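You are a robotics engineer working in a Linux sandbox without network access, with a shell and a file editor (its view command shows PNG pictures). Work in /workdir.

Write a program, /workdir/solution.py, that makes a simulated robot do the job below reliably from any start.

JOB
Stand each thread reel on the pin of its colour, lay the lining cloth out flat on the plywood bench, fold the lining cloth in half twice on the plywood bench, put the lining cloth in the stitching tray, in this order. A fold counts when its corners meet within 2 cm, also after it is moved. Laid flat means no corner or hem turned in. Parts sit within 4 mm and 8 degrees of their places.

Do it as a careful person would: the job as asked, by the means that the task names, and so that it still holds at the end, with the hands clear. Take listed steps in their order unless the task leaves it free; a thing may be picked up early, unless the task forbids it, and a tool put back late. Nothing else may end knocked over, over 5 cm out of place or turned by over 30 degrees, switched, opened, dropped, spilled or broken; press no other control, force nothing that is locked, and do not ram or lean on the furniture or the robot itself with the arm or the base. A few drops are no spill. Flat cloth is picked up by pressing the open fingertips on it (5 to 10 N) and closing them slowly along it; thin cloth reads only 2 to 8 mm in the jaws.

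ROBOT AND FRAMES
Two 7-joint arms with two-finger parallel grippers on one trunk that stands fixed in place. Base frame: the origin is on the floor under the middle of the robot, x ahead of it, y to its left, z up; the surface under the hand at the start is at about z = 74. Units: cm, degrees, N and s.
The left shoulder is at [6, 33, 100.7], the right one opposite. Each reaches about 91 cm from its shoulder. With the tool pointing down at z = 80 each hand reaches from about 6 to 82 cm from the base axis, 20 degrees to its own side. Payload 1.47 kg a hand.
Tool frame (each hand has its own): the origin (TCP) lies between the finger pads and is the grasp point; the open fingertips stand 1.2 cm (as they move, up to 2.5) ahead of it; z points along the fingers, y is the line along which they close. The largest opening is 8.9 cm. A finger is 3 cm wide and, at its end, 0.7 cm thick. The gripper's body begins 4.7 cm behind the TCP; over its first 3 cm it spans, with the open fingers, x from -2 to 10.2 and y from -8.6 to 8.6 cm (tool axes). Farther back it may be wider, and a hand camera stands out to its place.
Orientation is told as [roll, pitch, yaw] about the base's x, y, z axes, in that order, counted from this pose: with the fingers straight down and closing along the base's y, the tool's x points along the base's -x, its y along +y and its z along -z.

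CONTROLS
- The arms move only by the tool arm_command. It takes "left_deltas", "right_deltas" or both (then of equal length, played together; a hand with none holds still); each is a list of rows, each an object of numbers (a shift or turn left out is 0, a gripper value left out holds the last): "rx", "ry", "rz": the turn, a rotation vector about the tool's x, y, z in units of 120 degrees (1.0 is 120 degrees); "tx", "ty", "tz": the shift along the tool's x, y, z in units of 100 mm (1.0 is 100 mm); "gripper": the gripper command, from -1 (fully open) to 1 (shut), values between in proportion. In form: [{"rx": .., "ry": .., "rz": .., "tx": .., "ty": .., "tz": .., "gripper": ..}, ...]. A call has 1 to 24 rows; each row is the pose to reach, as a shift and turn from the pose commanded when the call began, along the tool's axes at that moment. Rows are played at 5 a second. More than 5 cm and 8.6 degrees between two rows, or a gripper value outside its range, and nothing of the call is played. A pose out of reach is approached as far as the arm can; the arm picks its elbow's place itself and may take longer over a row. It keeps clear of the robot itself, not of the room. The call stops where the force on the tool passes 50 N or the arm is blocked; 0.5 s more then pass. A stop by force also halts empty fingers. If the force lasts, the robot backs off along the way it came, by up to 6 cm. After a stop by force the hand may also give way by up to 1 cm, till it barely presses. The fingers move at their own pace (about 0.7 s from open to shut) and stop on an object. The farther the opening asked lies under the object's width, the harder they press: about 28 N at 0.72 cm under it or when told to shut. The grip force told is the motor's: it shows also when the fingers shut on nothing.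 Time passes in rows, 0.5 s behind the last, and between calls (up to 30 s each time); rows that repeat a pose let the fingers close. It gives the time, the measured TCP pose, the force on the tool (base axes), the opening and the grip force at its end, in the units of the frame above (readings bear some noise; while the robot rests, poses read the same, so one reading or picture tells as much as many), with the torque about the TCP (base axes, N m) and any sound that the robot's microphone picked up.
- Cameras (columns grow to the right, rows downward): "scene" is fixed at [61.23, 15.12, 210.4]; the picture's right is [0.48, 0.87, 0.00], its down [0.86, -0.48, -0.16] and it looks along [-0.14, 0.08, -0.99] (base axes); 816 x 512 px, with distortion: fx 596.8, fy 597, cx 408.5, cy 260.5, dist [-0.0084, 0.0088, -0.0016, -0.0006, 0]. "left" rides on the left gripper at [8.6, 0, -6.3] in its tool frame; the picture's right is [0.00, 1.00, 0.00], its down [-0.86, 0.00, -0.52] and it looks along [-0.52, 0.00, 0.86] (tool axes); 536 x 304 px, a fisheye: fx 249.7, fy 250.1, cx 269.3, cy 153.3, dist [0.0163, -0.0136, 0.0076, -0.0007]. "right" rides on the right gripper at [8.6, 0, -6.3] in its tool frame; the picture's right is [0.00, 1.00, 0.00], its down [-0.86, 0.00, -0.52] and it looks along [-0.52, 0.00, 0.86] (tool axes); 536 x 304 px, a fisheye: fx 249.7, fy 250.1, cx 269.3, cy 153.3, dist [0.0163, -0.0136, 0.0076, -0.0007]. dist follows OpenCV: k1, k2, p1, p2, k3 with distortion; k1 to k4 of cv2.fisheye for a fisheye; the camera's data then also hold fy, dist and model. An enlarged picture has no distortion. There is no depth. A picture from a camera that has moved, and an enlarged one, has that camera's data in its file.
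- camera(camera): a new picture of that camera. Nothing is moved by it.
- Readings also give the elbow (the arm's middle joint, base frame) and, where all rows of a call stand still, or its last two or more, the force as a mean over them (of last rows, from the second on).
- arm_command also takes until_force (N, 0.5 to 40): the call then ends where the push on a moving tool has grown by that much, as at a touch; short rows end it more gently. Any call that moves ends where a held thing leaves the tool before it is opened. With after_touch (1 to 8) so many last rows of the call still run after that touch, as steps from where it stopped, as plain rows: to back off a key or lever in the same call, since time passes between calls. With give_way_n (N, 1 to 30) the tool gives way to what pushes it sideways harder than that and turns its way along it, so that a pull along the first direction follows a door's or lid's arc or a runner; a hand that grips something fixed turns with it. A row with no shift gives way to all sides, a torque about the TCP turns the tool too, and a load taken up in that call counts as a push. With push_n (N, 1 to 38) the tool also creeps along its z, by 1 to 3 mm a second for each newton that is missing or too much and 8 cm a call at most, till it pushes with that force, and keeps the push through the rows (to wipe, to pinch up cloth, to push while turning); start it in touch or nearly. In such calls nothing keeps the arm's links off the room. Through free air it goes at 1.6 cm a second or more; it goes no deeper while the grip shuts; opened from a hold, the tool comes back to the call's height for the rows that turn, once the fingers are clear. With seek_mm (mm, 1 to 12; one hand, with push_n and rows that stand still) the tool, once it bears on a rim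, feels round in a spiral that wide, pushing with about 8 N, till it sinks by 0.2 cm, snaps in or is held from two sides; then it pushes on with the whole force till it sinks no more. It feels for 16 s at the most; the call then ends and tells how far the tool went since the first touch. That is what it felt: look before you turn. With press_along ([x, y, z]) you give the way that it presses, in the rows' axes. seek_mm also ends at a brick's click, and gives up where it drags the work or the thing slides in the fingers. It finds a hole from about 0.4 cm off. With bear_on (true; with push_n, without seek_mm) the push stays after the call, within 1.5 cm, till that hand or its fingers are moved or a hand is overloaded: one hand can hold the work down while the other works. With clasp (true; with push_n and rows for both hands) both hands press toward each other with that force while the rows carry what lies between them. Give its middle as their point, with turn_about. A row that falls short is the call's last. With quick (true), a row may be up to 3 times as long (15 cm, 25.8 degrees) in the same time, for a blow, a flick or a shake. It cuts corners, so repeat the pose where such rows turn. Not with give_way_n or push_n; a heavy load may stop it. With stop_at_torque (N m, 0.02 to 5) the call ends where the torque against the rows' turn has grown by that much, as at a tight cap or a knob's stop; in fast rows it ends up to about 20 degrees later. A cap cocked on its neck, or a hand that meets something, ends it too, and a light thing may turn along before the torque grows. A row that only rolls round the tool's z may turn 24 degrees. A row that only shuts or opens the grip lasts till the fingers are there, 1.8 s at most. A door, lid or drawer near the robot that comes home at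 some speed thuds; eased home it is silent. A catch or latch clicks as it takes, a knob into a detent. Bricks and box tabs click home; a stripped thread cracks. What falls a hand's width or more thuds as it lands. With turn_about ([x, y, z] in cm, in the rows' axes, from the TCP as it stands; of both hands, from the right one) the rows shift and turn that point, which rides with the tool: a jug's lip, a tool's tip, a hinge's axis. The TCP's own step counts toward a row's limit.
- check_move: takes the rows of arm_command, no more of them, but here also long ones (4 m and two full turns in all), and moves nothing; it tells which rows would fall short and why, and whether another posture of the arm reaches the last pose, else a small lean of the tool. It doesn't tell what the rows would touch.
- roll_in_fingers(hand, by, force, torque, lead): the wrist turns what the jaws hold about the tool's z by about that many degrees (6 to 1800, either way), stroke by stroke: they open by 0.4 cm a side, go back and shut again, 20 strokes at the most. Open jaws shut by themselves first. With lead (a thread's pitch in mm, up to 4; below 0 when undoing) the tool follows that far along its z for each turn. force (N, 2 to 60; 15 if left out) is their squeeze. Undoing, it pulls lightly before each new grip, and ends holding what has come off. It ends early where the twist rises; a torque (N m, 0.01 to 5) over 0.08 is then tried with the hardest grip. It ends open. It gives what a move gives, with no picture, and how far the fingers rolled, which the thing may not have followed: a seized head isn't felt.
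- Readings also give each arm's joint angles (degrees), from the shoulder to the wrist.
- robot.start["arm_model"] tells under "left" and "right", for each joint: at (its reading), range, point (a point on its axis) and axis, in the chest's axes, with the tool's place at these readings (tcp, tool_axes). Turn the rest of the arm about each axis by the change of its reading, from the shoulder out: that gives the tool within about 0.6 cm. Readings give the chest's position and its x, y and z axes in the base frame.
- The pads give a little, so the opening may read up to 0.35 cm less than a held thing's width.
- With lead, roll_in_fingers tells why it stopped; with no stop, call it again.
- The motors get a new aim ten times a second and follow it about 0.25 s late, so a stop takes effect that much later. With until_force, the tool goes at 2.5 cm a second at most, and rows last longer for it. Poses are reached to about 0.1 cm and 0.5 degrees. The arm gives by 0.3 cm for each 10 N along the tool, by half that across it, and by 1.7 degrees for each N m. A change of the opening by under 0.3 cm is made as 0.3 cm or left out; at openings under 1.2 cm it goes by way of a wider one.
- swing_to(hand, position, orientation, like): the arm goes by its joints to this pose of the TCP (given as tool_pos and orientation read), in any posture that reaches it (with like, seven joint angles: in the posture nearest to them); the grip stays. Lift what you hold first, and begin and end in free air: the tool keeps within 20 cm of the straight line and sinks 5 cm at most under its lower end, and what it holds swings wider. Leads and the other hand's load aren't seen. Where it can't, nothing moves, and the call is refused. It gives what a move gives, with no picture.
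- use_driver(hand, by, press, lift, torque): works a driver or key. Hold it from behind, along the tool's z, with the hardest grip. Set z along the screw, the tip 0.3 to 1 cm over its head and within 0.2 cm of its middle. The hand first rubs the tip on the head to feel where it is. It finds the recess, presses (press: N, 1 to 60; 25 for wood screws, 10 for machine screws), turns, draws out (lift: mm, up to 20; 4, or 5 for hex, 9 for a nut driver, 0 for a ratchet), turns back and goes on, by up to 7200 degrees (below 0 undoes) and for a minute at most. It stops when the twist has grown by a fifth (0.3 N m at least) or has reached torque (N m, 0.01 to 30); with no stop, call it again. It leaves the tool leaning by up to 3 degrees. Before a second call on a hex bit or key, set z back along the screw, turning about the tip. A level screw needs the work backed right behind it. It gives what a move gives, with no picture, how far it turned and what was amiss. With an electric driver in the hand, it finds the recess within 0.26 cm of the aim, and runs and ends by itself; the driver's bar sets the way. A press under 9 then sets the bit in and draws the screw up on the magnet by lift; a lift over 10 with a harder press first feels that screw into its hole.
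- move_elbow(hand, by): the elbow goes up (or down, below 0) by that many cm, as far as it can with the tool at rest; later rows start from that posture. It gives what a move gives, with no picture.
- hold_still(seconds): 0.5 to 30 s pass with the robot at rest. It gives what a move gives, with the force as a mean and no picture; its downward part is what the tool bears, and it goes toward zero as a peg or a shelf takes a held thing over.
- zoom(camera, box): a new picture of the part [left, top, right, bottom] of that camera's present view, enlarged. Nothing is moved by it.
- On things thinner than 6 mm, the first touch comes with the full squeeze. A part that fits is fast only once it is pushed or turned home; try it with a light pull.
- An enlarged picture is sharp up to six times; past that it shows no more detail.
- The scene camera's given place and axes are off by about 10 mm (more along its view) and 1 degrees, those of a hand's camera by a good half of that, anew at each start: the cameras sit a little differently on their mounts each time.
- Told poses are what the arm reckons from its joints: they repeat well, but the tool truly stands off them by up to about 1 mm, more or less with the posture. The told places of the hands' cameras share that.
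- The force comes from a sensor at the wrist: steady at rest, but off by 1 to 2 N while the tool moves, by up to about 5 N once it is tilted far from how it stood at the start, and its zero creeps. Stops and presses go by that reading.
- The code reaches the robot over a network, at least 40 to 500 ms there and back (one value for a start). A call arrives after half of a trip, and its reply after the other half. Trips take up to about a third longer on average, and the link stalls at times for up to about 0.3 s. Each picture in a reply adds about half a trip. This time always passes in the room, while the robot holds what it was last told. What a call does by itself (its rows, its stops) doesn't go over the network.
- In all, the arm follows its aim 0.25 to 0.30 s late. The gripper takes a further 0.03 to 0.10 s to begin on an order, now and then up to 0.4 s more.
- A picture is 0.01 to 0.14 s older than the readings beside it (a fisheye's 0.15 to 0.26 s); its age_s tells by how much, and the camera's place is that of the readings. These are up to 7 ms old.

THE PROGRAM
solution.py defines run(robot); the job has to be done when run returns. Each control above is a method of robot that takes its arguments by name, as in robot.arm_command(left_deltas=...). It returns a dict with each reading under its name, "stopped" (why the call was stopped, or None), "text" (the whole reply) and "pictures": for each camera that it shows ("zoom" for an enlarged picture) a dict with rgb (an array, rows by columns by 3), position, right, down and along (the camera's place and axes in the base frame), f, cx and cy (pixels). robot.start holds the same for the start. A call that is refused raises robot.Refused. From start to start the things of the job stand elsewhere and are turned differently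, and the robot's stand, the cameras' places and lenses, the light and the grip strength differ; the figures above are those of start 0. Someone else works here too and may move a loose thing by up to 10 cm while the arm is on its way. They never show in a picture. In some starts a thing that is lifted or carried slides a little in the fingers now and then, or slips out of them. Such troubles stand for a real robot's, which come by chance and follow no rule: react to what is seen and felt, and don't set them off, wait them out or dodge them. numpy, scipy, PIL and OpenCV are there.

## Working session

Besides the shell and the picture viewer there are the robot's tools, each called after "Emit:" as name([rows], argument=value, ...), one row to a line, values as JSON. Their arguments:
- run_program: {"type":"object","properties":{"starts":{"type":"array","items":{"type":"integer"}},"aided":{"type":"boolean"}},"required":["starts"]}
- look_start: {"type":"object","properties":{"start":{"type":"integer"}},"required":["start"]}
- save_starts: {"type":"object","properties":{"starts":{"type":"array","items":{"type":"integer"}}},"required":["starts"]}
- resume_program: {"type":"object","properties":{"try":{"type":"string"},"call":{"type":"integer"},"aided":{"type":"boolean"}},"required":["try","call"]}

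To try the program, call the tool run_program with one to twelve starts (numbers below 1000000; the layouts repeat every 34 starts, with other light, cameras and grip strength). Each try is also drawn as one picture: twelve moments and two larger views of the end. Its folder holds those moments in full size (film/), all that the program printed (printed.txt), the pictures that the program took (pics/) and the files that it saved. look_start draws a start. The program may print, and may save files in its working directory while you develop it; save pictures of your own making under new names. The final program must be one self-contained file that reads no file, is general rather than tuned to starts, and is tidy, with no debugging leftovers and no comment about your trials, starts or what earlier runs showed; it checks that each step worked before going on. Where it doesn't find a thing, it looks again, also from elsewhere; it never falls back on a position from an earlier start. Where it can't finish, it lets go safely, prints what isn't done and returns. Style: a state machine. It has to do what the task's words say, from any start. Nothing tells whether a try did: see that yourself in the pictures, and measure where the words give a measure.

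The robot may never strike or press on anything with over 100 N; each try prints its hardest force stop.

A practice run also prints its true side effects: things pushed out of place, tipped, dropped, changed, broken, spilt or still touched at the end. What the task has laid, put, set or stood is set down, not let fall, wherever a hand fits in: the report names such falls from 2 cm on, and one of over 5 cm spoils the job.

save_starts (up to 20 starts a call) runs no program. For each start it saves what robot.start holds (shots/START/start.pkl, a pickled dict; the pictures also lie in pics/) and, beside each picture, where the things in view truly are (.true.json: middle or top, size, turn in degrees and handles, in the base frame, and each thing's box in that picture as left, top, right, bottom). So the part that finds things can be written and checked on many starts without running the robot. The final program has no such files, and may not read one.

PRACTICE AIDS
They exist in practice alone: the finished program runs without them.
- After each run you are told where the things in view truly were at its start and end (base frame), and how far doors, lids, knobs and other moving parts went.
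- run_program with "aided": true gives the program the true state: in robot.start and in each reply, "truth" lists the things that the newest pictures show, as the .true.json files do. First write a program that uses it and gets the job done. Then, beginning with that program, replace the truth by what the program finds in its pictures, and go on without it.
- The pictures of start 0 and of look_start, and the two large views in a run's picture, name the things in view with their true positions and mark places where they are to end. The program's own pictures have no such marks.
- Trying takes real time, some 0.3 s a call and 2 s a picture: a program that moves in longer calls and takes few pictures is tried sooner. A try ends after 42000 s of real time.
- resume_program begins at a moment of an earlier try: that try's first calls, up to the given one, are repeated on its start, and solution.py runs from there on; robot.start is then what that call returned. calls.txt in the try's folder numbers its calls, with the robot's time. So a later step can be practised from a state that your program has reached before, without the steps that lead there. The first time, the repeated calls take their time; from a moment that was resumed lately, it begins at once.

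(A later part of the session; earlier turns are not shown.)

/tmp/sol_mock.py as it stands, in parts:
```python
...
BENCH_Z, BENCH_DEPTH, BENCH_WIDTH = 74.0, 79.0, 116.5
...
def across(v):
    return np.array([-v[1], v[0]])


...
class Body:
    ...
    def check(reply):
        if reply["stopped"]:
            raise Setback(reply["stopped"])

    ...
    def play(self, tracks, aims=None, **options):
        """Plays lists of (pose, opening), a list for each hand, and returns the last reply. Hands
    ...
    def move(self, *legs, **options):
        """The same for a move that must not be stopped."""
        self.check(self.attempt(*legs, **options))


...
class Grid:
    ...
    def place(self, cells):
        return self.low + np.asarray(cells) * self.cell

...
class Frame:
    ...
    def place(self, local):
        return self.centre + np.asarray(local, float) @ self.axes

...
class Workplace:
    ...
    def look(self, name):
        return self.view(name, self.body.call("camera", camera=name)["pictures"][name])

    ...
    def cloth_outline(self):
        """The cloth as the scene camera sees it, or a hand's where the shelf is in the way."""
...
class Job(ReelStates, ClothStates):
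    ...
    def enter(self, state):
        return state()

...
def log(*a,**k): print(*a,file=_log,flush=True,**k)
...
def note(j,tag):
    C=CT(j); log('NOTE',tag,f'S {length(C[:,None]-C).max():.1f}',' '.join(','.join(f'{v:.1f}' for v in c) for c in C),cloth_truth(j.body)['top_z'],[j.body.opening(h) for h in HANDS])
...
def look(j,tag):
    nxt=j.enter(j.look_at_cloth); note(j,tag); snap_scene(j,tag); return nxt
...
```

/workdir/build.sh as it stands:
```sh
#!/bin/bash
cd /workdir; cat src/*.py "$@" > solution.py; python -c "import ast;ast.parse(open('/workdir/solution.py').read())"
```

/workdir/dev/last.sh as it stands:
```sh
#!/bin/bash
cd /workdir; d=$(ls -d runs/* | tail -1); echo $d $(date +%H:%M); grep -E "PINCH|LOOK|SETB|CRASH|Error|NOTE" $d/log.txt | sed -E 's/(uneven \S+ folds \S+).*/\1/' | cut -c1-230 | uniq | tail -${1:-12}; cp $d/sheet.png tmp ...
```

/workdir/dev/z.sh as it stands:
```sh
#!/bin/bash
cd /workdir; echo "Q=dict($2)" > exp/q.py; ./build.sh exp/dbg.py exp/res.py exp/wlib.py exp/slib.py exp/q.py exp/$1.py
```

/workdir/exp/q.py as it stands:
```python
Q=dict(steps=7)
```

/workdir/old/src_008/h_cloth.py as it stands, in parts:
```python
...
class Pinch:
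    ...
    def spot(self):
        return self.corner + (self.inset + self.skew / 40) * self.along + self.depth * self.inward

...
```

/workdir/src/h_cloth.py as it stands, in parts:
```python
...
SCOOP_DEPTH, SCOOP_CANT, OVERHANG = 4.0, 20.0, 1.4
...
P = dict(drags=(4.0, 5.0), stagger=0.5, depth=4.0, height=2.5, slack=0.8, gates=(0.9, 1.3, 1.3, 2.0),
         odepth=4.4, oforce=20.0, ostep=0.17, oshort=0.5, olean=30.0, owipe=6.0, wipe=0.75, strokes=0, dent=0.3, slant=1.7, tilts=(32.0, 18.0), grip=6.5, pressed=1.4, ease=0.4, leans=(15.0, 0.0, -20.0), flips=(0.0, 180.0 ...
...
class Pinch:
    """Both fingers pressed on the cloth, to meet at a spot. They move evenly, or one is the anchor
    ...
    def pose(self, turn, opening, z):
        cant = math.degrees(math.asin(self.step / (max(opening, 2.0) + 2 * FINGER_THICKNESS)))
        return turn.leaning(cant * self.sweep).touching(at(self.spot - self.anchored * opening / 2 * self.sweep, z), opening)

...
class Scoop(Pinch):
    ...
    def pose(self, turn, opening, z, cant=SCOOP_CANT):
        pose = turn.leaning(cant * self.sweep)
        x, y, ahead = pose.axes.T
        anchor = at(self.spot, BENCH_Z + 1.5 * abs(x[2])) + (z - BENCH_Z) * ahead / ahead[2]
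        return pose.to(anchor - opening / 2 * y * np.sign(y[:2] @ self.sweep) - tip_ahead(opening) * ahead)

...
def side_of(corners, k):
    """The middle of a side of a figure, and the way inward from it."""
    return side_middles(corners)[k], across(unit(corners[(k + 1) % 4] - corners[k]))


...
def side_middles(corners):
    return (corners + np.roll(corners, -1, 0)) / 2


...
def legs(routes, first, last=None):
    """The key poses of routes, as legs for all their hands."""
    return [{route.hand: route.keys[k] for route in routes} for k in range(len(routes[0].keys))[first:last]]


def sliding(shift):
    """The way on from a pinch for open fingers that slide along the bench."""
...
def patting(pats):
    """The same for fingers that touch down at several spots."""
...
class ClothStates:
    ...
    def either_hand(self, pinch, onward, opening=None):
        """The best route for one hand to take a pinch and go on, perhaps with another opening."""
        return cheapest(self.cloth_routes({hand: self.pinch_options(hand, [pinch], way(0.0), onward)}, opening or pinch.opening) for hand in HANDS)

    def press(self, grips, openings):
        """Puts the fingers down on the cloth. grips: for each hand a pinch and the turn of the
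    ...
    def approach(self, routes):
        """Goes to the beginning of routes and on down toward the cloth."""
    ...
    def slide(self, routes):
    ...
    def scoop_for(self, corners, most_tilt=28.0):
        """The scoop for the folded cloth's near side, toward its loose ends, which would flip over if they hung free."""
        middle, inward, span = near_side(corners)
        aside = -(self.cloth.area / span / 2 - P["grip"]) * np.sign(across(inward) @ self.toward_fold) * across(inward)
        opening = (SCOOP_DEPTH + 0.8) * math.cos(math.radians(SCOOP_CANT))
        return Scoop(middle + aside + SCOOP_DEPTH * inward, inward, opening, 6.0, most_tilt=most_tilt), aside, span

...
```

```bash
cd /workdir && cat src/z_main.py exp/u1.py exp/res.py exp/wlib.py exp/slib.py exp/x12.py exp/quick.py
```

```text
# ---------------------------------------------------------------- the state machine

MOST_STATES, MOST_SETBACKS, MOST_SECONDS = 400, 40, 3000.0
CLOTH_STEPS = ("laid out flat", "folded once", "folded twice", "in the stitching tray")


class Job(ReelStates, ClothStates):
    """Each state does one step, checks it and returns the next state. A setback leads to the
    fallback state of the present part of the job."""

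    def __init__(self, robot):
        self.body = Body(robot)
        self.place = Workplace(self.body)
        self.fallback = self.survey
        self.tries = Counter()
        self.colour = self.hand = self.tilt = self.spot = self.lying = None
        self.last_seen = at(self.place.corner + [25.0, 95.0], BENCH_Z)
        self.gripping, self.barred = False, []
        self.cloth = self.touch_up = self.toward_fold = self.routes = None
        self.holding = {}
        self.folds = self.cloth_steps = self.lifted_area = 0
        self.trailed = way(0.0)

    def run(self):
        state = self.survey
        for _ in range(MOST_STATES):
            if not state or self.tries["setbacks"] > MOST_SETBACKS or self.body.readings["time_s"] > MOST_SECONDS:
                break
            try:
                state = self.enter(state)
            except (Setback, self.body.robot.Refused):
                self.tries["setbacks"] += 1
                state = self.fallback
        if state:
            self.give_up()
        for colour in set(COLOURS) - self.place.seated:
            print(f"Not done: the {colour} reel is not on its pin.")
        for step in CLOTH_STEPS[self.cloth_steps:]:
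            print(f"Not done: the lining cloth is not {step}.")

    def enter(self, state):
        return state()

    def give_up(self):
        """Sets down what a hand holds and takes both hands up."""
        body = self.body
        holders = [self.hand] if self.gripping else list(self.holding)
        with suppress(Setback, body.robot.Refused):
            if holders:
                body.attempt({hand: body.pose(hand).at_height(BENCH_Z + 3.5) for hand in holders}, until_force=3)
            body.attempt({"open": dict.fromkeys(HANDS, PINCH_OPENING), "wait": 0.8})
            for hand in HANDS:
                body.withdraw(hand, TRAVEL_Z, self.place.furniture())


def run(robot):
    Job(robot).run()
def experiment(name,j):
    P['gates']=(1.,2.,3.,3.); P.update(Q); P.update(Q.get(name,{}))
    j.cloth=j.place.cloth_outline(); j.folds=1 if j.cloth.area>600 else 2
    if j.folds==2:
        C=CT(j)[:,:2].mean(0); M=side_middles(j.cloth.corners); k=int(np.argmax(j.cloth.sides[:2]+j.cloth.sides[2:])); d=unit(M[k]-M[k+2]); j.toward_fold=d*np.sign(d@(M.mean(0)-C))
    nxt=look(j,'start')
    for n in range(Q.get('steps',9)):
        if nxt is None or nxt==j.lift_cloth: break
        tag=nxt.__name__; nxt=j.enter(nxt)
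        if nxt==j.look_at_cloth: nxt=look(j,tag)

MOMENTS={}
MOMENTS['074_start9:122']={'cams': {'scene': [[-0.21596368973652835, 0.04055866839079676, 0.6812712704215488, -0.2229467222302335, 0.0552974086418969, -0.1062363853677146, 0.0653566537030294], [5.014997959136963, 0.1335315704345703, -0.25928258895874023]], 'left': [[0.09870690356005093, 0.9216045625161126, -0.03303291600039953, 0.15161193917917107, -0.12573934084722244, 0.3318802428645862, 0.2491022734102416], [5.097259044647217, 0.09584808349609375, -0.23841094970703125]], 'right': [[-0.11344922754574518, -0.3581884857477035, -0.9625799193264681, -0.29259338964681575, 0.3102936893722169, -0.6274643839801365, -0.11096712366936703], [5.106330394744873, 0.12088155746459961, -0.2480168342590332]]}, 'corner': [25.0, -62.5], 'tray': [55.601643259671015, -36.00890767462269, 105.53908657446229], 'board': [44.0, 35.5, 177.0], 't': 304.3}
MOMENTS['074_start32:179']={'cams': {'scene': [[0.277321978345881, 0.06489311372100348, -0.18080779937544644, 0.7050039121823751, 0.1612905022180133, 0.3469699459719965, -0.17061666056348562], [4.905487060546875, 0.13815021514892578, -0.299405574798584]], 'left': [[-0.14861234750045538, 0.1692335179842617, -0.11342600818124139, -0.3152805360912884, -0.4632320077690259, 0.8618330546926947, 0.4163827206746871], [4.859783172607422, 0.16589689254760742, -0.293912410736084]], 'right': [[0.19191732174754675, -0.3301173385837855, -1.2743309909535474, -0.008993146244459656, 0.2098118360886102, -0.15986776316375256, 0.0051013087052572785], [4.862411022186279, 0.18739748001098633, -0.3248610496520996]]}, 'corner': [25.0, -42.5], 'tray': [53.11064933909741, -10.409366455192396, 7.413727708055446], 'board': [47.5, 54.5, 3.0], 't': 406.0}
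MOMENTS['074_start5:216']={'cams': {'scene': [[0.07368781446741858, -0.3595487007710693, -0.5987874752417756, 0.11489562728034729, 0.022894358193211426, -0.07769147635853808, -0.3276561250592184], [4.791478633880615, 0.1849222183227539, -0.3395071029663086]], 'left': [[-0.18455007019458078, 0.034282086326187455, 0.12429204040879671, -0.6716565609199654, 0.6509815649521132, 0.4043058800512257, 0.20395851166636664], [4.977148532867432, 0.14864063262939453, -0.32811594009399414]], 'right': [[0.2238312442914681, 0.06205854258006558, -0.4391114333988637, -0.07903568789039558, -0.1873455469640734, 0.6201322386470305, -0.08066795424008477], [4.882306098937988, 0.18610239028930664, -0.3502025604248047]]}, 'corner': [20.0, -57.5], 'tray': [68.58261330176707, -28.12411858908636, 43.97932777467706], 'board': [40.0, 40.5, 3.0], 't': 496.6}
MOMENTS['074_start32:203']={'cams': {'scene': [[0.277321978345881, 0.06489311372100348, -0.18080779937544644, 0.7050039121823751, 0.1612905022180133, 0.3469699459719965, -0.17061666056348562], [4.905487060546875, 0.13815021514892578, -0.299405574798584]], 'left': [[-0.14861234750045538, 0.1692335179842617, -0.11342600818124139, -0.3152805360912884, -0.4632320077690259, 0.8618330546926947, 0.4163827206746871], [4.859783172607422, 0.16589689254760742, -0.293912410736084]], 'right': [[0.19191732174754675, -0.3301173385837855, -1.2743309909535474, -0.008993146244459656, 0.2098118360886102, -0.15986776316375256, 0.0051013087052572785], [4.862411022186279, 0.18739748001098633, -0.3248610496520996]]}, 'corner': [25.0, -42.5], 'tray': [53.11064933909741, -10.409366455192396, 7.413727708055446], 'board': [47.5, 54.5, 3.0], 't': 481.2}
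class _Proxy:
    def __init__(s,r,start): s._r,s.start=r,start
    def __getattr__(s,k): return getattr(s._r,k)
def resumed(robot):
    st=dict(robot.start); st.update(robot.hold_still(seconds=.5)); pics={}
    for c in('left','right','scene'):
        r=robot.camera(camera=c); pics[c]=r['pictures'][c]
    st['pictures']=pics; st['truth']=r.get('truth',[])
    name=Q.get('m') or min(MOMENTS,key=lambda k:abs(MOMENTS[k]['t']+2-st['time_s'])); M=MOMENTS[name]; log('MOMENT',name,st['time_s'])
    global find_bench,_t0
    _t0=_time.time()
    fb=find_bench; find_bench=lambda v:np.array(M['corner'])
    j=Job(_Proxy(robot,st)); p=j.place; find_bench=fb
    for c,(e,w) in M['cams'].items(): p.cameras[c].error=np.array(e); p.cameras[c].wood=np.array(w,np.float32)
    p.doubt=0.; p.tray=Frame(np.array(M['tray'][:2]),M['tray'][2]); p.board=M['board'] and Frame(np.array(M['board'][:2]),M['board'][2])
    for t in truth(j.body,'stitching tray'):
        if 'centre' in t and length(np.array(t['centre'][:2])-p.tray.centre)>1.5: log('TRAY MOVED',t)
    for c,t in zip(COLOURS,truth(j.body,'thread reel')):
        if t['centre'][2]>78.5: p.seated=set(COLOURS)
        else: p.standing[c]=np.array(t['centre'])+[0,0,2.8]
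    _json.dump({k:v for k,v in M.items() if k!='t'},open('calib.json','w'))
    j.begin_cloth(); _cloth[0]=1
    return name,j
def CT(j): return np.array(cloth_truth(j.body)['own_corners'])
def run(robot):
    try: experiment(*resumed(robot))
    except _Watchdog: print('WATCHDOG')
    except Exception: log('CRASH',_tb.format_exc()); print(_tb.format_exc()[-600:])

from PIL import Image
_shots=[]
def _add(r,tag):
    s=min(400/r.shape[1],300/r.shape[0]); im=np.zeros((300,400,3),np.uint8); r=cv2.resize(r,None,fx=s,fy=s,interpolation=cv2.INTER_AREA)[:300,:400]; im[:r.shape[0],:r.shape[1]]=r
    cv2.putText(im,tag,(4,16),0,.5,(255,255,0),1); _shots.append(im); sheet()
def snap(j,hand,tag='',box=(148,110,388,290)):
    r=j.body.call('zoom',camera=hand,box=list(box))['pictures']['zoom']['rgb']; _add(np.clip(255*(r/255.)**.8,0,255).astype(np.uint8),tag)
def snap_at(j,hand,point,tag='',half=60):
    v=j.place.view(hand,j.body.call('camera',camera=hand)['pictures'][hand]); c=v.pixels(np.array(point,float),anywhere=True); c=np.clip(c,[half*4/3,half],[535-half*4/3,303-half])
    snap(j,hand,tag,[int(x) for x in(c[0]-half*4/3,c[1]-half,c[0]+half*4/3,c[1]+half)])
def snap_scene(j,tag=''):
    c=j.cloth.rim; _add(j.place.look_closer(at(c[::5,None]+4*spokes(8),74.)).picture['rgb'],tag)
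def sheet(n=4):
    s=_shots+[0*_shots[0]]*(-len(_shots)%n)
    Image.fromarray(np.vstack([np.hstack(s[k:k+n]) for k in range(0,len(s),n)])).save('sheet.png')
def CT(j): return np.array(cloth_truth(j.body)['own_corners'])
def note(j,tag):
    C=CT(j); log('NOTE',tag,f'S {length(C[:,None]-C).max():.1f}',' '.join(','.join(f'{v:.1f}' for v in c) for c in C),cloth_truth(j.body)['top_z'],[j.body.opening(h) for h in HANDS])
def scooping(turn,spot,z,opening):
    """the lower finger's tip at a spot"""
    y=turn.axes[:,1]; y=y*np.sign(y[2])
    return turn.touching(at(spot+opening/2*y[:2],z),opening)
def goto(j,hand,poses,opening=6.):
    r=j.body.best_route(hand,[(k,p if isinstance(p,list) else [p]) for k,p in enumerate(poses)],opening,j.place.blocks()); j.body.travel(r,j.place.overall(80.)); return r
def ruck(j,hand,spot,sweep,op,to,force):
    b=j.body; pinch=Pinch(spot,sweep,op,force,most_tilt=7)
    R=j.cloth_routes({hand:j.pinch_options(hand,[pinch],way(0.),lambda p,t:[(0.,[])])}); j.approach(R); turn=R[0].note[1]
    aims,heights=j.press({hand:R[0].note},{hand:op}); z=heights[hand]
    steps=[(o,z) for o in(op,*np.linspace(op,to,round(1.5+1.6*(op-to))),to)]+[(to+.4,z+.8),(to+1.,z+2.),(to+1.5,z+4.),(to+1.5,z+7.),(to+1.5,z+10)]
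    b.check(b.play({hand:[(pinch.pose(turn,o,h),o) for o,h in steps]},aims))
def strokes(j,grips,plan,rise,tags=True):
    """plan: for each hand the (from,to) openings of its strokes"""
    b=j.body; aims,heights=j.press(grips,{h:plan[h][0][0] for h in grips}); tracks={}
    n=len(next(iter(plan.values())))
    for k in range(n):
        for h,(pinch,turn) in grips.items():
            op,to=plan[h][k]; z=heights[h]; steps=[]
            if k: was=plan[h][k-1][1]; steps=[(was,BENCH_Z+.3),(was+.5,BENCH_Z+.9),((was+op)/2,BENCH_Z+1.1),(op,BENCH_Z+1.1),(op,BENCH_Z+1.1),(op,BENCH_Z+.4),(op,z)]
            steps+=[(o,z) for o in(op,*np.linspace(op,to,8),to)]
            tracks[h]=[(pinch.pose(turn,o,y),o) for o,y in steps]
        b.check(b.play(tracks,aims)); aims={h:t[-1][0] for h,t in tracks.items()}
        if tags: snap(j,'right',f'stroke {k}',(168,130,368,280)); note(j,'stroke')
    for h,(pinch,turn) in grips.items():
        to=plan[h][-1][1]; tracks[h]=[(pinch.pose(turn,o,BENCH_Z+y),o) for o,y in[(to,.3),(to,rise),(to,rise),*[(o,rise) for o in np.linspace(to,0,6)],(0,rise),(0,rise)]]
    b.check(b.play(tracks,aims)); j.holding=dict(grips)
    if tags: snap(j,'right','shut',(168,130,368,280)); snap(j,'left','shut',(168,130,368,280)); note(j,'shut')

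def look(j,tag):
    nxt=j.enter(j.look_at_cloth); note(j,tag); snap_scene(j,tag); return nxt
def about_anchor(turn,anchor,inward,opening,cant):
    pose=turn.leaning(cant*inward); y=pose.axes[:,1]; y=y*np.sign(y[:2]@inward)
    return pose.to(anchor-opening/2*y-tip_ahead(opening)*pose.axes[:,2])
def push(j,over=2.1,force=4.):
    C=j.cloth.corners; M=side_middles(C); k=int(np.argmin(M[:,0])); along=unit(C[k-1]-C[k-2]); inward=unit(M[k-2]-M[k])
    dist=M[k][0]-(j.place.corner[0]-over); gap=1.2
    pinch=Pinch(M[k-2]+(1.5+gap)*inward,along,8.,force,most_tilt=7)
    R=cheapest(j.cloth_routes({h:j.slide_options(h,[pinch],-(dist/inward[0]+gap)*inward)}) for h in HANDS)
    j.slide(R)
def scoop(j,depth=3.6,cant=28.,force=6.,lean=30.,back_cant=0.):
    b=j.body; C=j.cloth.corners; M=side_middles(C); k=int(np.argmin(M[:,0])); u=across(unit(C[k-3]-C[k])); span=length(M[k-2]-M[k])
    A=at(M[k]+depth*u,BENCH_Z+.3); c=math.cos(math.radians(cant)); o0=(depth+.8)*c; o1=(depth-.3)*c
    bay=j.place.tray.place(TRAY_BAY); hang=span-depth+1.5; R=None
    for _,back,gate,quarter in sorted(j.entries(A[:2],-u),key=lambda e:length(e[2]-A[:2])+25*(e[3]==1)):
        half,over=TRAY_BAY_HALF[quarter%2],(SEATED_TOP_Z if quarter==1 else TRAY_RIM_Z)+6.5
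        goal=bay-(half-depth-min(3.,2*half-span-2.5))*back; plans=[]
        path=[(gate-2*back,SEATED_TOP_Z+hang,0.),(gate-2*back,BENCH_Z+hang+.5,10.),(gate-9*back,over+3,lean),(bay+(half-6.5)*back,over+1,lean),(goal+2.5*back,TRAY_FLOOR_Z+4.,lean),(goal,TRAY_FLOOR_Z+1.,lean)]
        for h in HANDS:
            opts=[]
            for side,tilt,other in itertools.product((90,-90),(0,10,-10,20,-20),(0,1)):
                turn=b.arm[h].unwound(Pose.tilted(A,bearing(u)+side,0.)); sw=wrap(bearing(-back)-bearing(-u)); sw-=360*np.sign(sw)*other
                if tilt: continue
                g=about_anchor(turn,A,u,o0,cant); up=about_anchor(turn,A,u,0.,0.)
                keys=[g.shifted([3.,0,0]).at_height(TRAVEL_Z),g.shifted(-3*g.axes[:,2]),g,up,up.shifted(at(1.*u,5.)),up.shifted(at(6*u,hang)),up.shifted(at(8*u,hang+7.))]
                keys+=[Pose(A,turn.heading+sw,tuple(-l*back)).touching(at(p,z)) for p,z,l in path]
                opened=keys[-1].touching(at(goal+0*back,TRAY_FLOOR_Z+1.),3.)
                opts.append((abs(sw)/20,keys+[opened,opened.at_height(TRAVEL_Z)],turn))
            plans.append(j.cloth_routes({h:opts}))
        R=cheapest(plans)
        if R: break
    if not R: log('NOTE no route'); return
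    r,=R; h=r.hand; turn=r.note; K=r.keys; j.place.park(OTHER[h]); j.place.go(r)
    b.move({h:K[1],'open':{h:o0}}); free=b.force(h)[2]; b.move({h:K[2]},speed=4.); log('NOTE push',b.force(h)[2]-free); snap(j,h,'down')
    A2=A-UP*ARM_GIVE*max(force-(b.force(h)[2]-free),-5)
    def rows(a,bb,n,A=A2): return [(about_anchor(turn,A,u,o,cc),o) for o,cc in np.linspace(a,bb,n)]
    t=rows((o0,cant),(o0,cant),2)+rows((o0,cant),(o1,cant),4)+rows((o1,cant),(o1,back_cant),7)
    b.check(b.play({h:t},{h:K[2]})); snap(j,h,f'upright F{b.force(h)[2]-free:.0f}'); note(j,'upright')
    t2=rows((o1,back_cant),(.8,0),7)+rows((.5,0),(0,0),4,A+.2*UP)
    b.check(b.play({h:t2},{h:t[-1][0]})); snap(j,h,f'w{b.opening(h)}'); note(j,'shut'); j.holding={h:None}
    b.attempt({h:K[4],'speed':6.},*[{h:p} for p in K[5:7]],speed=10.); snap(j,h,'hang',(108,40,428,280)); note(j,'hang')
    b.attempt(*[{h:p} for p in K[7:-2]],speed=10.); snap(j,h,'in',(108,40,428,280)); note(j,'in')
    j.release({h:K[-3]},{h:K[-2]},3.)

LIMIT[:]=[2600,3000]
_look=Job.look_at_cloth
def _look2(self):
    n=_look(self); log('  MISFIT',*[f'{self.misfit(k):.2f}' for k in range(3)],f'bare {self.place.bare(self.cloth.rim).min():.1f}')
    if n is None: log('DONE'); raise _Watchdog()
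    return n
_look2.__name__='look_at_cloth'
Job.look_at_cloth=_look2
P['gates']=(1.0,1.4,1.5,2.0)
MOST_SECONDS=9000

# practice only: stand the loose reels aside instead of pinning them
def _choose(self):
    p=self.place
    for c in COLOURS:
        if self.tries[c]<8 and (c not in p.standing or p.standing[c][1]<p.board.centre[1]-5):
            self.colour=c; self.tries[c]+=1
            if c not in p.standing: return self.find_reel
            for tilt in GRIP_TILTS:
                if not self.reel_route('left',p.standing[c],tilt,REEL_OPENING): continue
                for x in (52,58,46,64,40):
                    s=at([x,p.board.centre[1]+10],79.6)
                    if min(length(s[:2]-t[:2]) for t in p.standing.values())>5 and self.reel_route('left',s,tilt,REEL_OPENING):
                        self.hand,self.tilt,self.spot='left',tilt,s; return self.take_reel
            return self.choose_reel
    return self.begin_cloth
_choose.__name__='choose_reel'
Job.choose_reel=_choose
```

```bash
cd /workdir && cat src/c_body.py
```

```text
# ---------------------------------------------------------------- motion

SWIVELS = (0.0, -25.0, 25.0)


class Setback(Exception):
    """A step has not gone as planned; the state machine looks again and decides anew."""


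class NoWay(Setback):
    """An arm can't get where it should; it has touched nothing."""


def block(centre, half=(0.0, 0.0), top=300.0, bottom=0.0, yaw=0.0, rounding=0.0):
    """An upright obstacle: a box in the plan, grown by rounding."""
    return [centre[0], centre[1], *half, *way(yaw), rounding, bottom, top]


def gaps(points, blocks):
    """The distance of each point from the nearest block; below zero inside."""
    nearest = np.full(points.shape[:-1], np.inf)
    for x, y, half_x, half_y, c, s, rounding, bottom, top in blocks:
        dx, dy = points[..., 0] - x, points[..., 1] - y
        a, b = np.abs(c * dx + s * dy) - half_x, np.abs(c * dy - s * dx) - half_y
        side = np.hypot(np.maximum(a, 0), np.maximum(b, 0)) + np.minimum(np.maximum(a, b), 0) - rounding
        over = np.maximum(points[..., 2] - top, bottom - points[..., 2])
        gap = np.hypot(np.maximum(side, 0), np.maximum(over, 0)) + np.minimum(np.maximum(side, over), 0)
        nearest = np.minimum(nearest, gap)
    return nearest


def apart(balls, other_balls):
    """The room to spare between the balls of the two arms, for each pair of postures."""
    (middles, radii), (others, other_radii) = balls, other_balls
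    squares = (np.square(middles).sum(2)[:, :, None] + np.square(others).sum(2)[:, None]
               - 2 * middles @ others.transpose(0, 2, 1))
    return (np.sqrt(np.maximum(squares, 0)) - radii[:, None] - other_radii).min((1, 2)) - 2.0


def between(keys, counts):
    """The poses along key poses, so many to each leg."""
    return [a.blend(b, k / n) for a, b, n in zip(keys, keys[1:], counts) for k in range(1, n + 1)]


def steps_needed(a, b, shift, turn):
    turned = abs(b.heading - a.heading) + length(np.subtract(b.lean, a.lean))
    return max(1, math.ceil(max(length(b.pos - a.pos) / shift, turned / turn)))


def leg_counts(options):
    """How many poses each leg needs to be checked at, whichever of the options is taken."""
    return np.max([[steps_needed(a, b, 4.0, 12.0) for a, b in zip(keys, keys[1:])]
                   for _, keys, *_ in options], 0).astype(int)


@dataclass
class Route:
    """Key poses for a hand, the postures along them, and the least room to spare in cm."""
    hand: str
    keys: list
    postures: np.ndarray
    room: float
    cost: float
    note: object = None

    @property
    def price(self):
        return self.cost + 40 * max(0.0, 1.0 - self.room)


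def total_price(routes):
    return sum(route.price for route in routes)


class Body:
    """The two arms: their readings, and moves that keep clear of the blocks around them."""

    MARGINS = np.repeat([2.0, 0.7, 0.1], [len(ARM_BALLS), len(HAND_BALLS), 2 * len(FINGER_BALLS)])

    def __init__(self, robot):
        self.robot = robot
        self.readings = dict(robot.start)
        self.arm = {h: Arm(h, robot.start["chest position"]) for h in HANDS}

    def call(self, control, **arguments):
        reply = getattr(self.robot, control)(**arguments)
        self.readings.update(reply)
        return reply

    @staticmethod
    def check(reply):
        if reply["stopped"]:
            raise Setback(reply["stopped"])

    def opening(self, hand):
        return self.readings[hand + "_width"]

    def force(self, hand):
        return np.array(self.readings[hand + "_ft_force"])

    def joints(self, hand):
        return np.array(self.readings[hand + "_joint angles"], float)

    def pose(self, hand):
        """The measured pose; its heading is unwound as the wrist joint is."""
        turn = Rotation.from_euler("xyz", self.readings[hand + "_orientation"], degrees=True)
        pose = Pose.from_axes(self.readings[hand + "_tool_pos"], turn.as_matrix() * [-1.0, 1.0, -1.0])
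        return self.arm[hand].unwound(pose, self.joints(hand)[6])

    # Planning.

    def room(self, hand, postures, opening, blocks, other=None):
        """For each posture, the room to spare among blocks and beside the other arm's postures."""
        middles, radii = self.arm[hand].balls(postures.reshape(-1, 7), opening)
        spare = gaps(middles, blocks) - radii - self.MARGINS
        solid = len(ARM_BALLS) + len(HAND_BALLS)
        above = middles[:, :solid, 2] - BENCH_Z - (radii + self.MARGINS)[:solid]
        hand_and_upper_arm = ((middles[:, len(ARM_BALLS):], radii[len(ARM_BALLS):]), (middles[:, :UPPER_ARM], radii[:UPPER_ARM]))
        room = np.min([spare.min(1), above.min(1), apart(*hand_and_upper_arm) + 1.0], 0)
        if other is not None:
            room = np.minimum(room, apart((middles, radii), self.arm[OTHER[hand]].balls(other.reshape(-1, 7), opening)))
        return room.reshape(postures.shape[:-1])

    def routes(self, hand, options, opening, blocks, other=None, counts=None, onward=False):
        """The routes for those options that a hand can follow, from any posture or onward from its
        present one. An option is a cost, a list of key poses and perhaps a note."""
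        arm = self.arm[hand]
        if onward:
            swivels, first = np.zeros(len(options)), np.tile(self.joints(hand), (len(options), 1))
        else:
            swivels = np.repeat(SWIVELS, len(options))
            first, reached = arm.solve([option[1][0] for option in options] * len(SWIVELS), swivels)
            options = list(itertools.compress(options * len(SWIVELS), reached))
            swivels, first = swivels[reached], first[reached]
        if not options:
            return []
        counts = leg_counts(options) if counts is None else counts
        postures, kept = arm.follow(first, [between(option[1], counts) for option in options])
        if not kept.any():
            return []
        rooms = self.room(hand, postures[kept], opening, blocks, other).min(1)
        return [Route(hand, options[k][1], postures[k], room, options[k][0] + abs(swivels[k]) / 10, *options[k][2:])
                for k, room in zip(np.flatnonzero(kept), rooms)]

    def clear_route(self, hand, options, opening, blocks, **how):
        """The cheapest route with room to spare, or None."""
        options = sorted(options, key=lambda option: option[0])
        for first in range(0, len(options), 40):
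            routes = [r for r in self.routes(hand, options[first:first + 40], opening, blocks, **how) if r.room > 0]
            if routes:
                return min(routes, key=lambda route: route.price)
        return None

    def best_route(self, hand, options, opening, blocks):
        """The same beside the other arm as it stands; there has to be one."""
        route = self.clear_route(hand, options, opening, blocks, other=self.joints(OTHER[hand]))
        if route is None:
            raise NoWay(f"no clear route for the {hand} hand")
        return route

    def routes_together(self, options, opening, blocks, **how):
        """The cheapest routes that hands can follow in step, given options for each; none if there are none."""
        counts = leg_counts(itertools.chain(*options.values()))
        choices = []
        for hand in sorted(options, reverse=True):
            choices.append([route for route in self.routes(hand, options[hand], opening, blocks, counts=counts, **how)
                            if route.room > 0])
            if not choices[-1]:
                return []
        balls = {id(route): self.arm[route.hand].balls(route.postures, opening) for route in itertools.chain(*choices)}
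        for routes in sorted(itertools.product(*choices), key=total_price)[:400]:
            first = routes[0]
            if all(apart(balls[id(first)], balls[id(route)]).min() > 0 for route in routes[1:]):
                return list(routes)
        return []

    def swing_room(self, hand, starts, ends, blocks):
        """The room to spare along swings between postures."""
        shares = np.linspace(0.0, 1.0, 17)[:, None]
        postures = starts[:, None] * (1 - shares) + ends[:, None] * shares
        return self.room(hand, postures, self.opening(hand), blocks, self.joints(OTHER[hand]))

    # Moving.

    def swing(self, hand, posture, splits=3):
        """Goes to a posture by the joints, in parts if the tool would stray far from a straight line."""
        arm = self.arm[hand]
        postures = np.linspace(self.joints(hand), posture, 9)
        pos, axes = arm.tool(*arm.links(postures))
        strays = length(pos - np.linspace(pos[0], pos[-1], 9)).max() > 19 or pos[:, 2].min() < pos[::8, 2].min() - 4
        if not (strays and splits):
            orientation = Rotation.from_matrix(axes[-1] * [-1.0, 1.0, -1.0]).as_euler("xyz", degrees=True)
            try:
                return self.check(self.call("swing_to", hand=hand, position=pos[-1].tolist(),
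                                            orientation=orientation.tolist(), like=posture.tolist()))
            except self.robot.Refused as refusal:
                if not splits:
                    raise NoWay(str(refusal)) from refusal
        self.swing(hand, postures[4], splits - 1)
        return self.swing(hand, posture, splits - 1)

    def travel(self, route, blocks):
        """Swings a hand to the beginning of a route, by way of another posture if need be."""
        hand, arm = route.hand, self.arm[route.hand]
        start, end = self.joints(hand)[None], route.postures[:1]
        direct = self.swing_room(hand, start, end, blocks)[0]
        needed = min(direct[0] - 0.5, direct[-1] - 0.5, 0.0)
        if direct.min() < needed:
            here, there = self.pose(hand), route.keys[0]
            poses = [here.blend(there, t).shifted([ahead, aside, up]) for aside in (0.0, -12.0)
                     for ahead in (0.0, 10.0, -12.0) for up in (4.0, 10.0, -5.0, 18.0) for t in (0.5, 0.0, 1.0)]
            stops, reached = arm.solve(poses * len(SWIVELS), np.repeat(SWIVELS, len(poses)))
            followed, kept = arm.follow(start.repeat(len(poses), 0), [between([here, pose], [8]) for pose in poses])
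            halfway = (start + end) / 2 + list(itertools.product(*[(0.0, -28.0, 28.0) if k in (0, 1, 3) else (0.0,) for k in range(7)]))
            stops = np.vstack([stops, followed[:, -1], halfway])
            reached = np.concatenate([reached, kept, ((halfway > JOINT_LOW) & (halfway < JOINT_HIGH)).all(1)])
            room = np.minimum(self.swing_room(hand, start, stops, blocks), self.swing_room(hand, stops, end, blocks))
            room = np.where(reached, np.minimum(room.min(1), needed), -np.inf)
            if max(room.max(), direct.min()) < needed - 1.0:
                raise NoWay(f"no clear way for the {hand} arm")
            if room.max() > direct.min():
                self.swing(hand, stops[room.argmax()])
        self.swing(hand, end[0])

    def raise_elbow(self, hand):
        """Brings an elbow that has drifted aside back up; the tool stays where it is."""
        if abs(self.joints(hand)[2]) > 25.0:
            with suppress(self.robot.Refused):
                self.call("move_elbow", hand=hand, by=12.0)

    def withdraw(self, hand, height, blocks):
        """Takes a hand up to a height, by the way that leaves most room."""
        here = self.pose(hand)
        ends = [here.at_height(max(height, here.pos[2])).shifted(by) for by in [(0.0, 0.0), *5.0 * spokes(8)]]
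        starts = np.tile(self.joints(hand), (len(ends), 1))
        postures, kept = self.arm[hand].follow(starts, [between([here, end], [6]) for end in ends])
        room = self.room(hand, postures, self.opening(hand), blocks, self.joints(OTHER[hand]))
        self.attempt({hand: ends[np.argmax(np.minimum(room, 0.0).mean(1) + kept)]}, speed=12.0)

    def play(self, tracks, aims=None, **options):
        """Plays lists of (pose, opening), a list for each hand, and returns the last reply. Hands
        that press on something go on from the aims that they were last given."""
        count = len(next(iter(tracks.values())))
        aims = aims or {h: self.pose(h) for h in tracks}
        for first in range(0, count, 24):
            rows = {h + "_deltas": self.rows(t[first - 1][0] if first else aims[h], t[first:first + 24])
                    for h, t in tracks.items()}
            reply = self.call("arm_command", **rows, **options)
            if reply["stopped"]:
                break
        return reply

    @staticmethod
    def rows(now, track):
        back = now.axes.T
        rows = []
        for pose, opening in track:
            shift = back @ (pose.pos - now.pos) / 10.0
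            turn = Rotation.from_matrix(back @ pose.axes).as_rotvec(degrees=True) / 120.0
            row = dict(zip(("tx", "ty", "tz", "rx", "ry", "rz"), map(float, (*shift, *turn))))
            if opening is not None:
                row["gripper"] = float(np.clip(1.0 - 2.0 * opening / MAX_OPENING, -1.0, 1.0))
            rows.append(row)
        return rows

    def attempt(self, *legs, speed=22.0, **options):
        """Goes through legs and returns the last reply. A leg maps hands to poses and may hold
        "speed" (cm/s), "open" (hands to openings) and "wait" (seconds at its end)."""
        hands = [h for h in HANDS if any(h in leg or h in leg.get("open", {}) for leg in legs)]
        last = {h: self.pose(h) for h in hands}
        tracks = {h: [] for h in hands}
        for leg in legs:
            goal = {h: leg.get(h, last[h]) for h in hands}
            count = max(steps_needed(last[h], goal[h], leg.get("speed", speed) / 5.0, 7.5) for h in hands)
            for h in hands:
                poses = between([last[h], goal[h]], [count]) + [goal[h]] * round(5 * leg.get("wait", 0))
                tracks[h] += [(pose, leg.get("open", {}).get(h)) for pose in poses]
            last = goal
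        return self.play(tracks, **options)

    def move(self, *legs, **options):
        """The same for a move that must not be stopped."""
        self.check(self.attempt(*legs, **options))
```

View /workdir/tmp/a.png

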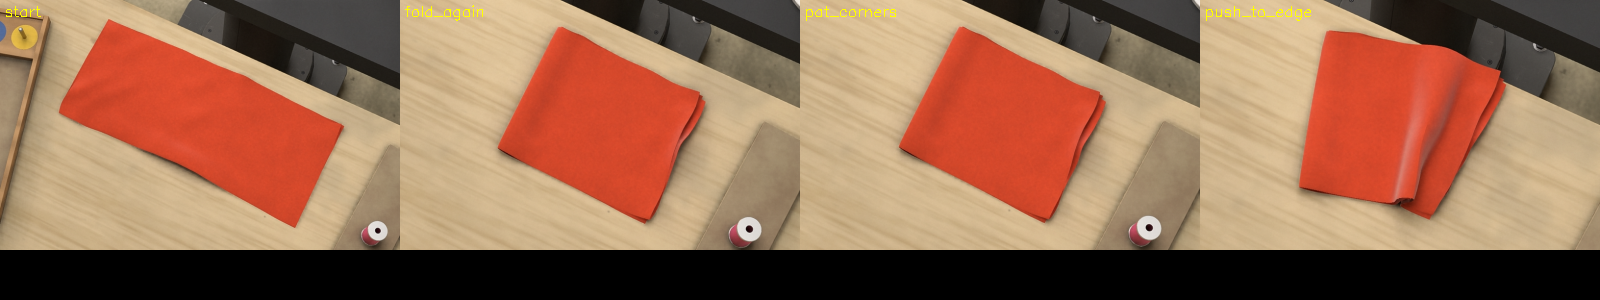

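```bash
cd /workdir && dev/last.sh 40; cat exp/dbg.py | head -120
```

```text
runs/081_start9 06:00
  LOOK #4 area 795 sides [18.21 42.74 18.43 43.18] uneven 0.5 folds 1
NOTE start S 43.5 28.8,23.7,74.9 28.8,24.3,74.3 28.8,-19.2,74.1 29.2,-18.8,74.2 75.1 [3.48, 3.52]
  PINCH left spot [ 37.73 -14.49] in 90 ridge False open 5.9 F 20.0 h0 lean [-7. -0.] -> w 0.44
  LOOK #18 area 406 sides [18.67 21.54 18.55 21.64] uneven 0.5 folds 1
NOTE fold_again S 2.0 28.7,23.1,74.4 28.7,23.6,74.2 29.0,22.9,76.1 29.5,24.2,75.0 76.1 [2.97, 3.52]
  LOOK #29 area 409 sides [18.65 21.57 18.63 21.92] uneven 0.6 folds 2
NOTE pat_corners S 2.0 28.8,23.1,74.4 28.7,23.6,74.2 29.0,23.0,76.1 29.6,24.2,74.9 76.1 [0.0, 3.52]
  LOOK #39 area 347 sides [21.84 19.01 15.   19.31] uneven 1.8 folds 2
NOTE push_to_edge S 1.8 24.4,16.2,74.3 24.5,16.7,74.2 24.3,16.1,75.9 25.1,17.2,74.7 77.9 [7.96, 3.52]


import time as _time, json as _json, traceback as _tb
np.set_printoptions(precision=2,suppress=True,linewidth=200)
_t0=_time.time()
_log=open('log.txt','w')
_n=[0]
LIMIT=[3300,900]
class _Watchdog(BaseException): pass
_states=[0]; _cloth=[0]
def log(*a,**k): print(*a,file=_log,flush=True,**k)
def truth(b,name): return [t for t in b.readings.get('truth',[]) if t['name']==name]
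def cloth_truth(b):
    c=truth(b,'lining cloth')
    return c[0] if c else None
_jl=open('joints.jsonl','w')
_call=Body.call
def _logged(self,control,**a):
    if _time.time()-_t0>LIMIT[0] or _n[0]>LIMIT[1]:
        log('WATCHDOG'); raise _Watchdog()
    _n[0]+=1; before={h:self.joints(h) for h in HANDS}
    try: r=_call(self,control,**a)
    except self.robot.Refused as e:
        log(f'  #{_n[0]} REFUSED',e); raise
    _jl.write(_json.dumps({'n':_n[0],'control':control,'args':a,**{k:v for k,v in r.items() if k not in('pictures',)}})+'\n'); _jl.flush()
    if control in('camera','zoom'):
        log(f"  #{_n[0]} {control} {a['camera']}")
        for p in r['pictures'].values(): p['n']=_n[0]
        return r
    s=f"  #{_n[0]} [{r.get('time_s',0):.1f}s real {_time.time()-_t0:.0f} cpu {_time.process_time():.0f}] {control[:5]} { {k:v for k,v in a.items() if isinstance(v,(int,float))} or ''}"
    for h in HANDS:
        if h+'_deltas' in a or a.get('hand')==h:
            p=self.pose(h); s+=f" {h[0].upper()} {p.pos} h{p.heading:.0f} l{np.round(p.lean)} w{self.opening(h)} F{self.force(h)} T{np.round(np.array(r[h+'_wrist_torque'])@p.axes,2)}"
            if 'like' in a: s+=f" dq {np.abs(self.joints(h)-before[h]).max():.0f} off {np.abs(self.joints(h)-a['like']).max():.1f}"
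    log(s)
    ex=[l for l in r['text'].split('\n') if not l.startswith(('left_','right_','chest','time_s','left joints','right joints','taken','stops so far','hardest'))]
    if ex: log('       ',' '.join(ex)[:260])
    c=cloth_truth(self)
    if c and _cloth[0] and control=='arm_command': log('      C',' '.join(','.join(map(str,p)) for p in c['own_corners']),c['lies_open'],c['top_z'])
    return r
Body.call=_logged
_enter=Job.enter
def _entered(self,state):
    _states[0]+=1
    if _states[0]>600 or _time.time()-_t0>LIMIT[0]:
        log('WATCHDOG'); raise _Watchdog()
    log('STATE',state.__name__,*([self.colour,self.hand,self.tilt,self.spot] if 'reel' in state.__name__ else []))
    try: nxt=_enter(self,state)
    except (Setback,self.body.robot.Refused) as e:
        log('SETBACK',e); raise
    except Exception:
        log('CRASH',_tb.format_exc()); raise
    if state.__name__=='begin_cloth': _cloth[0]=1
    if state.__name__=='look_at_cloth':
        o=self.cloth; c=cloth_truth(self.body)
        log(f'  LOOK #{_n[0]} area {o.area:.0f} sides {o.sides} uneven {o.unevenness:.1f} folds {self.cloth_steps-1 if self.cloth_steps else None} stuck {self.tries["stuck"]}',c and (c['lies_open'],c['own_corners']))
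    if state.__name__ in('survey','begin_cloth'):
        p=self.place
        for c in p.cameras.values(): log('CAM',c.name,c.error)
        log('PLACE',p.corner,p.tray,p.board,p.standing)
        _json.dump({'cams':{c.name:[c.error.tolist(),c.wood.tolist()] for c in p.cameras.values()},'corner':p.corner.tolist(),'tray':[*p.tray.centre,p.tray.yaw],'board':p.board and [*p.board.centre,p.board.yaw]},open('calib.json','w'))
    if state.__name__=='find_reel': log('  LYING',self.lying,self.place.standing.get(self.colour))
    if self.body.readings.get('truth') and 'reel' in state.__name__ and state.__name__ not in('choose_reel','plan_reel'):
        log('  TRUTH',[(*t['centre'],t['tilt']) for t in truth(self.body,'thread reel')])
    return nxt
Job.enter=_entered
_pinch=Job.pinch
def _pinched(self,grips):
    _pinch(self,grips)
    for h,(p,t) in grips.items(): log(f'  PINCH {h} spot {p.spot} in {bearing(p.sweep):.0f} ridge {not p.anchored} open {p.opening} F {p.force} h{t.heading:.0f} lean {np.round(t.lean)} -> w {self.body.opening(h)}')
Job.pinch=_pinched
_trail=Job.trail_down
def _trailed(self,routes,*a):
    r=routes[0]; d=r.keys[-3].tips-r.keys[-7].tips
    log(f'  TRAIL hands {len(routes)} dir {bearing(d):.0f} run {length(d[:2]):.0f}',*[f'{r.hand} {r.keys[-3].tips} h{r.keys[-3].heading:.0f} l{np.round(r.keys[-3].lean)}' for r in routes])
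    _trail(self,routes,*a)
Job.trail_down=_trailed
_run=run
def run(robot):
    try: _run(robot)
    except _Watchdog: print('WATCHDOG')
```

```bash
cd /workdir && cat > exp/u2.py <<'E'
def pat_crease(j):
    C=j.cloth.corners; k=int(np.argmin(side_middles(C)@j.toward_fold)); side,inward=side_of(C,k)
    pats=[Pinch(side+a*inward+b*across(inward),inward,0.,7.,most_tilt=28.) for a,b in Q['pats']]
    for route in j.either_hand(pats[0],patting(pats)):
        hand,turn=route.hand,route.note[1]; j.approach([route])
        aims,heights=j.press({hand:route.note},{hand:0.})
        down=[BENCH_Z+2.4,BENCH_Z+1.,BENCH_Z+.5,heights[hand],heights[hand],BENCH_Z+1.,BENCH_Z+2.4]
        track=[(pat.pose(turn,0.,z),None) for pat in pats for z in down]
        j.body.check(j.body.play({hand:track[4:]},aims)); j.body.move(*legs([route],-1))
def drag(j,by):
    C=j.cloth.corners; k=int(np.argmax(side_middles(C)@j.toward_fold)); side,inward=side_of(C,k)
    along=across(inward); along=-along*np.sign(along[0])
    R=j.either_hand(Pinch(side+Q['inset']*inward+Q['fwd']*along,along,8.,Q['force'],most_tilt=16.),sliding(by*along))
    j.slide(R)
def experiment(name,j):
    P['gates']=(1.,2.,3.,3.); P.update(Q); P.update(Q.get(name,{}))
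    j.cloth=j.place.cloth_outline(); j.folds=1
    nxt=look(j,'start'); j.enter(nxt); j.touch_up=None; look(j,'F2')
    if j.cloth.area>500: j.enter(j.fold_again); j.touch_up=None; look(j,'F2')
    pat_crease(j); look(j,'pat')
    for n in range(2):
        scoop,_,_=j.scoop_for(j.cloth.corners); inward=scoop.sweep
        short=(scoop.spot[0]+1.5*abs(inward[1])-j.place.corner[0]+OVERHANG)/inward[0]-SCOOP_DEPTH
        log('NOTE short',short)
        if short<.5: break
        drag(j,short); nxt=look(j,'drag')
    for n in range(Q.get('steps',2)):
        if nxt is None or nxt==j.lift_cloth: break
        tag=nxt.__name__; nxt=j.enter(nxt)
        if nxt==j.look_at_cloth: nxt=look(j,tag)
E
dev/z.sh u2 "steps=2,inset=1.0,fwd=1.0,force=4.0,pats=((5.,0),(3.7,0),(2.4,0),(1.2,0))"
```

```text
(no output)
```

Emit:
resume_program(try="074_start9", call=122, aided=true)

```text
start 9: the program ran to its end; ended at 410 s after 55 calls; force stops 0; side effects: none; picture: runs/082_start9/film.png
truly, at the start (base frame, cm): stitching tray middle [55.5, -36.1, 76.7], turned 106.0 degrees; thread reel middle [40.3, 48.7, 76.8], turned 136.0 degrees; thread reel middle [60.4, 38.8, 76.8], turned 157.0 degrees; thread reel middle [43.8, 34.9, 77.7], turned -94.0 degrees; thread reel middle [50.0, 34.4, 77.7], turned -94.0 degrees; thread reel middle [37.8, 26.0, 76.8], turned 85.0 degrees; lining cloth middle [52.6, 5.1, 76.2], its own corners [[56.8, 11.5, 74.1], [63.7, 3.3, 74.8], [47.3, -6.2, 74.1], [41.2, 14.5, 74.1]], 27% lying open; plywood bench top [64.5, -4.3, 74.0], turned -90.0 degrees; stitching tray top [58.9, -35.1, 74.5], turned 106.0 degrees; reel board middle [43.8, 34.9, 74.4], turned -94.0 degrees
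truly, at the end (base frame, cm): stitching tray middle [55.5, -36.1, 76.7], turned 106.0 degrees; thread reel middle [40.3, 48.7, 76.8], turned 136.0 degrees; thread reel middle [60.4, 38.8, 76.8], turned 157.0 degrees; thread reel middle [43.8, 34.9, 77.7], turned -94.0 degrees; thread reel middle [50.0, 34.4, 77.7], turned -94.0 degrees; thread reel middle [58.0, 45.5, 76.8], turned 111.0 degrees; lining cloth middle [33.4, 12.5, 74.2], its own corners [[27.6, 24.0, 74.3], [27.7, 24.5, 74.2], [26.6, 23.8, 75.8], [28.1, 24.8, 74.6]], 27% lying open; plywood bench top [64.5, -4.3, 74.0], turned -90.0 degrees; stitching tray top [58.9, -35.1, 74.5], turned 106.0 degrees; reel board middle [43.8, 34.9, 74.4], turned -94.0 degrees
```

```bash
cd /workdir && dev/last.sh 30
```

```text
runs/082_start9 06:06
  LOOK #4 area 795 sides [18.21 42.74 18.43 43.18] uneven 0.5 folds 1
NOTE start S 43.5 28.8,23.7,74.9 28.8,24.3,74.3 28.8,-19.2,74.1 29.2,-18.8,74.2 75.1 [3.48, 3.52]
  PINCH left spot [ 37.73 -14.49] in 90 ridge False open 5.9 F 20.0 h0 lean [-7. -0.] -> w 0.44
  LOOK #18 area 404 sides [18.73 21.43 18.46 21.5 ] uneven 0.5 folds 2
NOTE F2 S 1.9 28.7,23.0,74.3 28.7,23.5,74.2 29.1,23.1,76.0 29.5,24.2,74.9 76.1 [2.97, 3.52]
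  LOOK #28 area 408 sides [18.73 21.6  18.49 21.86] uneven 0.6 folds 2
NOTE pat S 1.8 28.8,23.0,74.3 28.7,23.5,74.2 29.1,23.3,75.9 29.4,24.2,74.5 75.9 [0.0, 3.52]
NOTE short 5.160452827085207
  LOOK #39 area 421 sides [18.83 21.2  19.95 21.84] uneven 1.2 folds 2
NOTE drag S 2.1 28.0,23.7,74.3 28.0,24.2,74.2 27.1,23.4,75.8 28.3,24.6,74.6 75.9 [7.96, 3.52]
NOTE short 2.795420724096549
  LOOK #50 area 422 sides [19.   21.12 20.01 21.89] uneven 1.3 folds 2
NOTE drag S 2.2 27.6,24.0,74.3 27.7,24.5,74.2 26.6,23.8,75.8 28.1,24.8,74.6 75.9 [7.96, 3.52]
```

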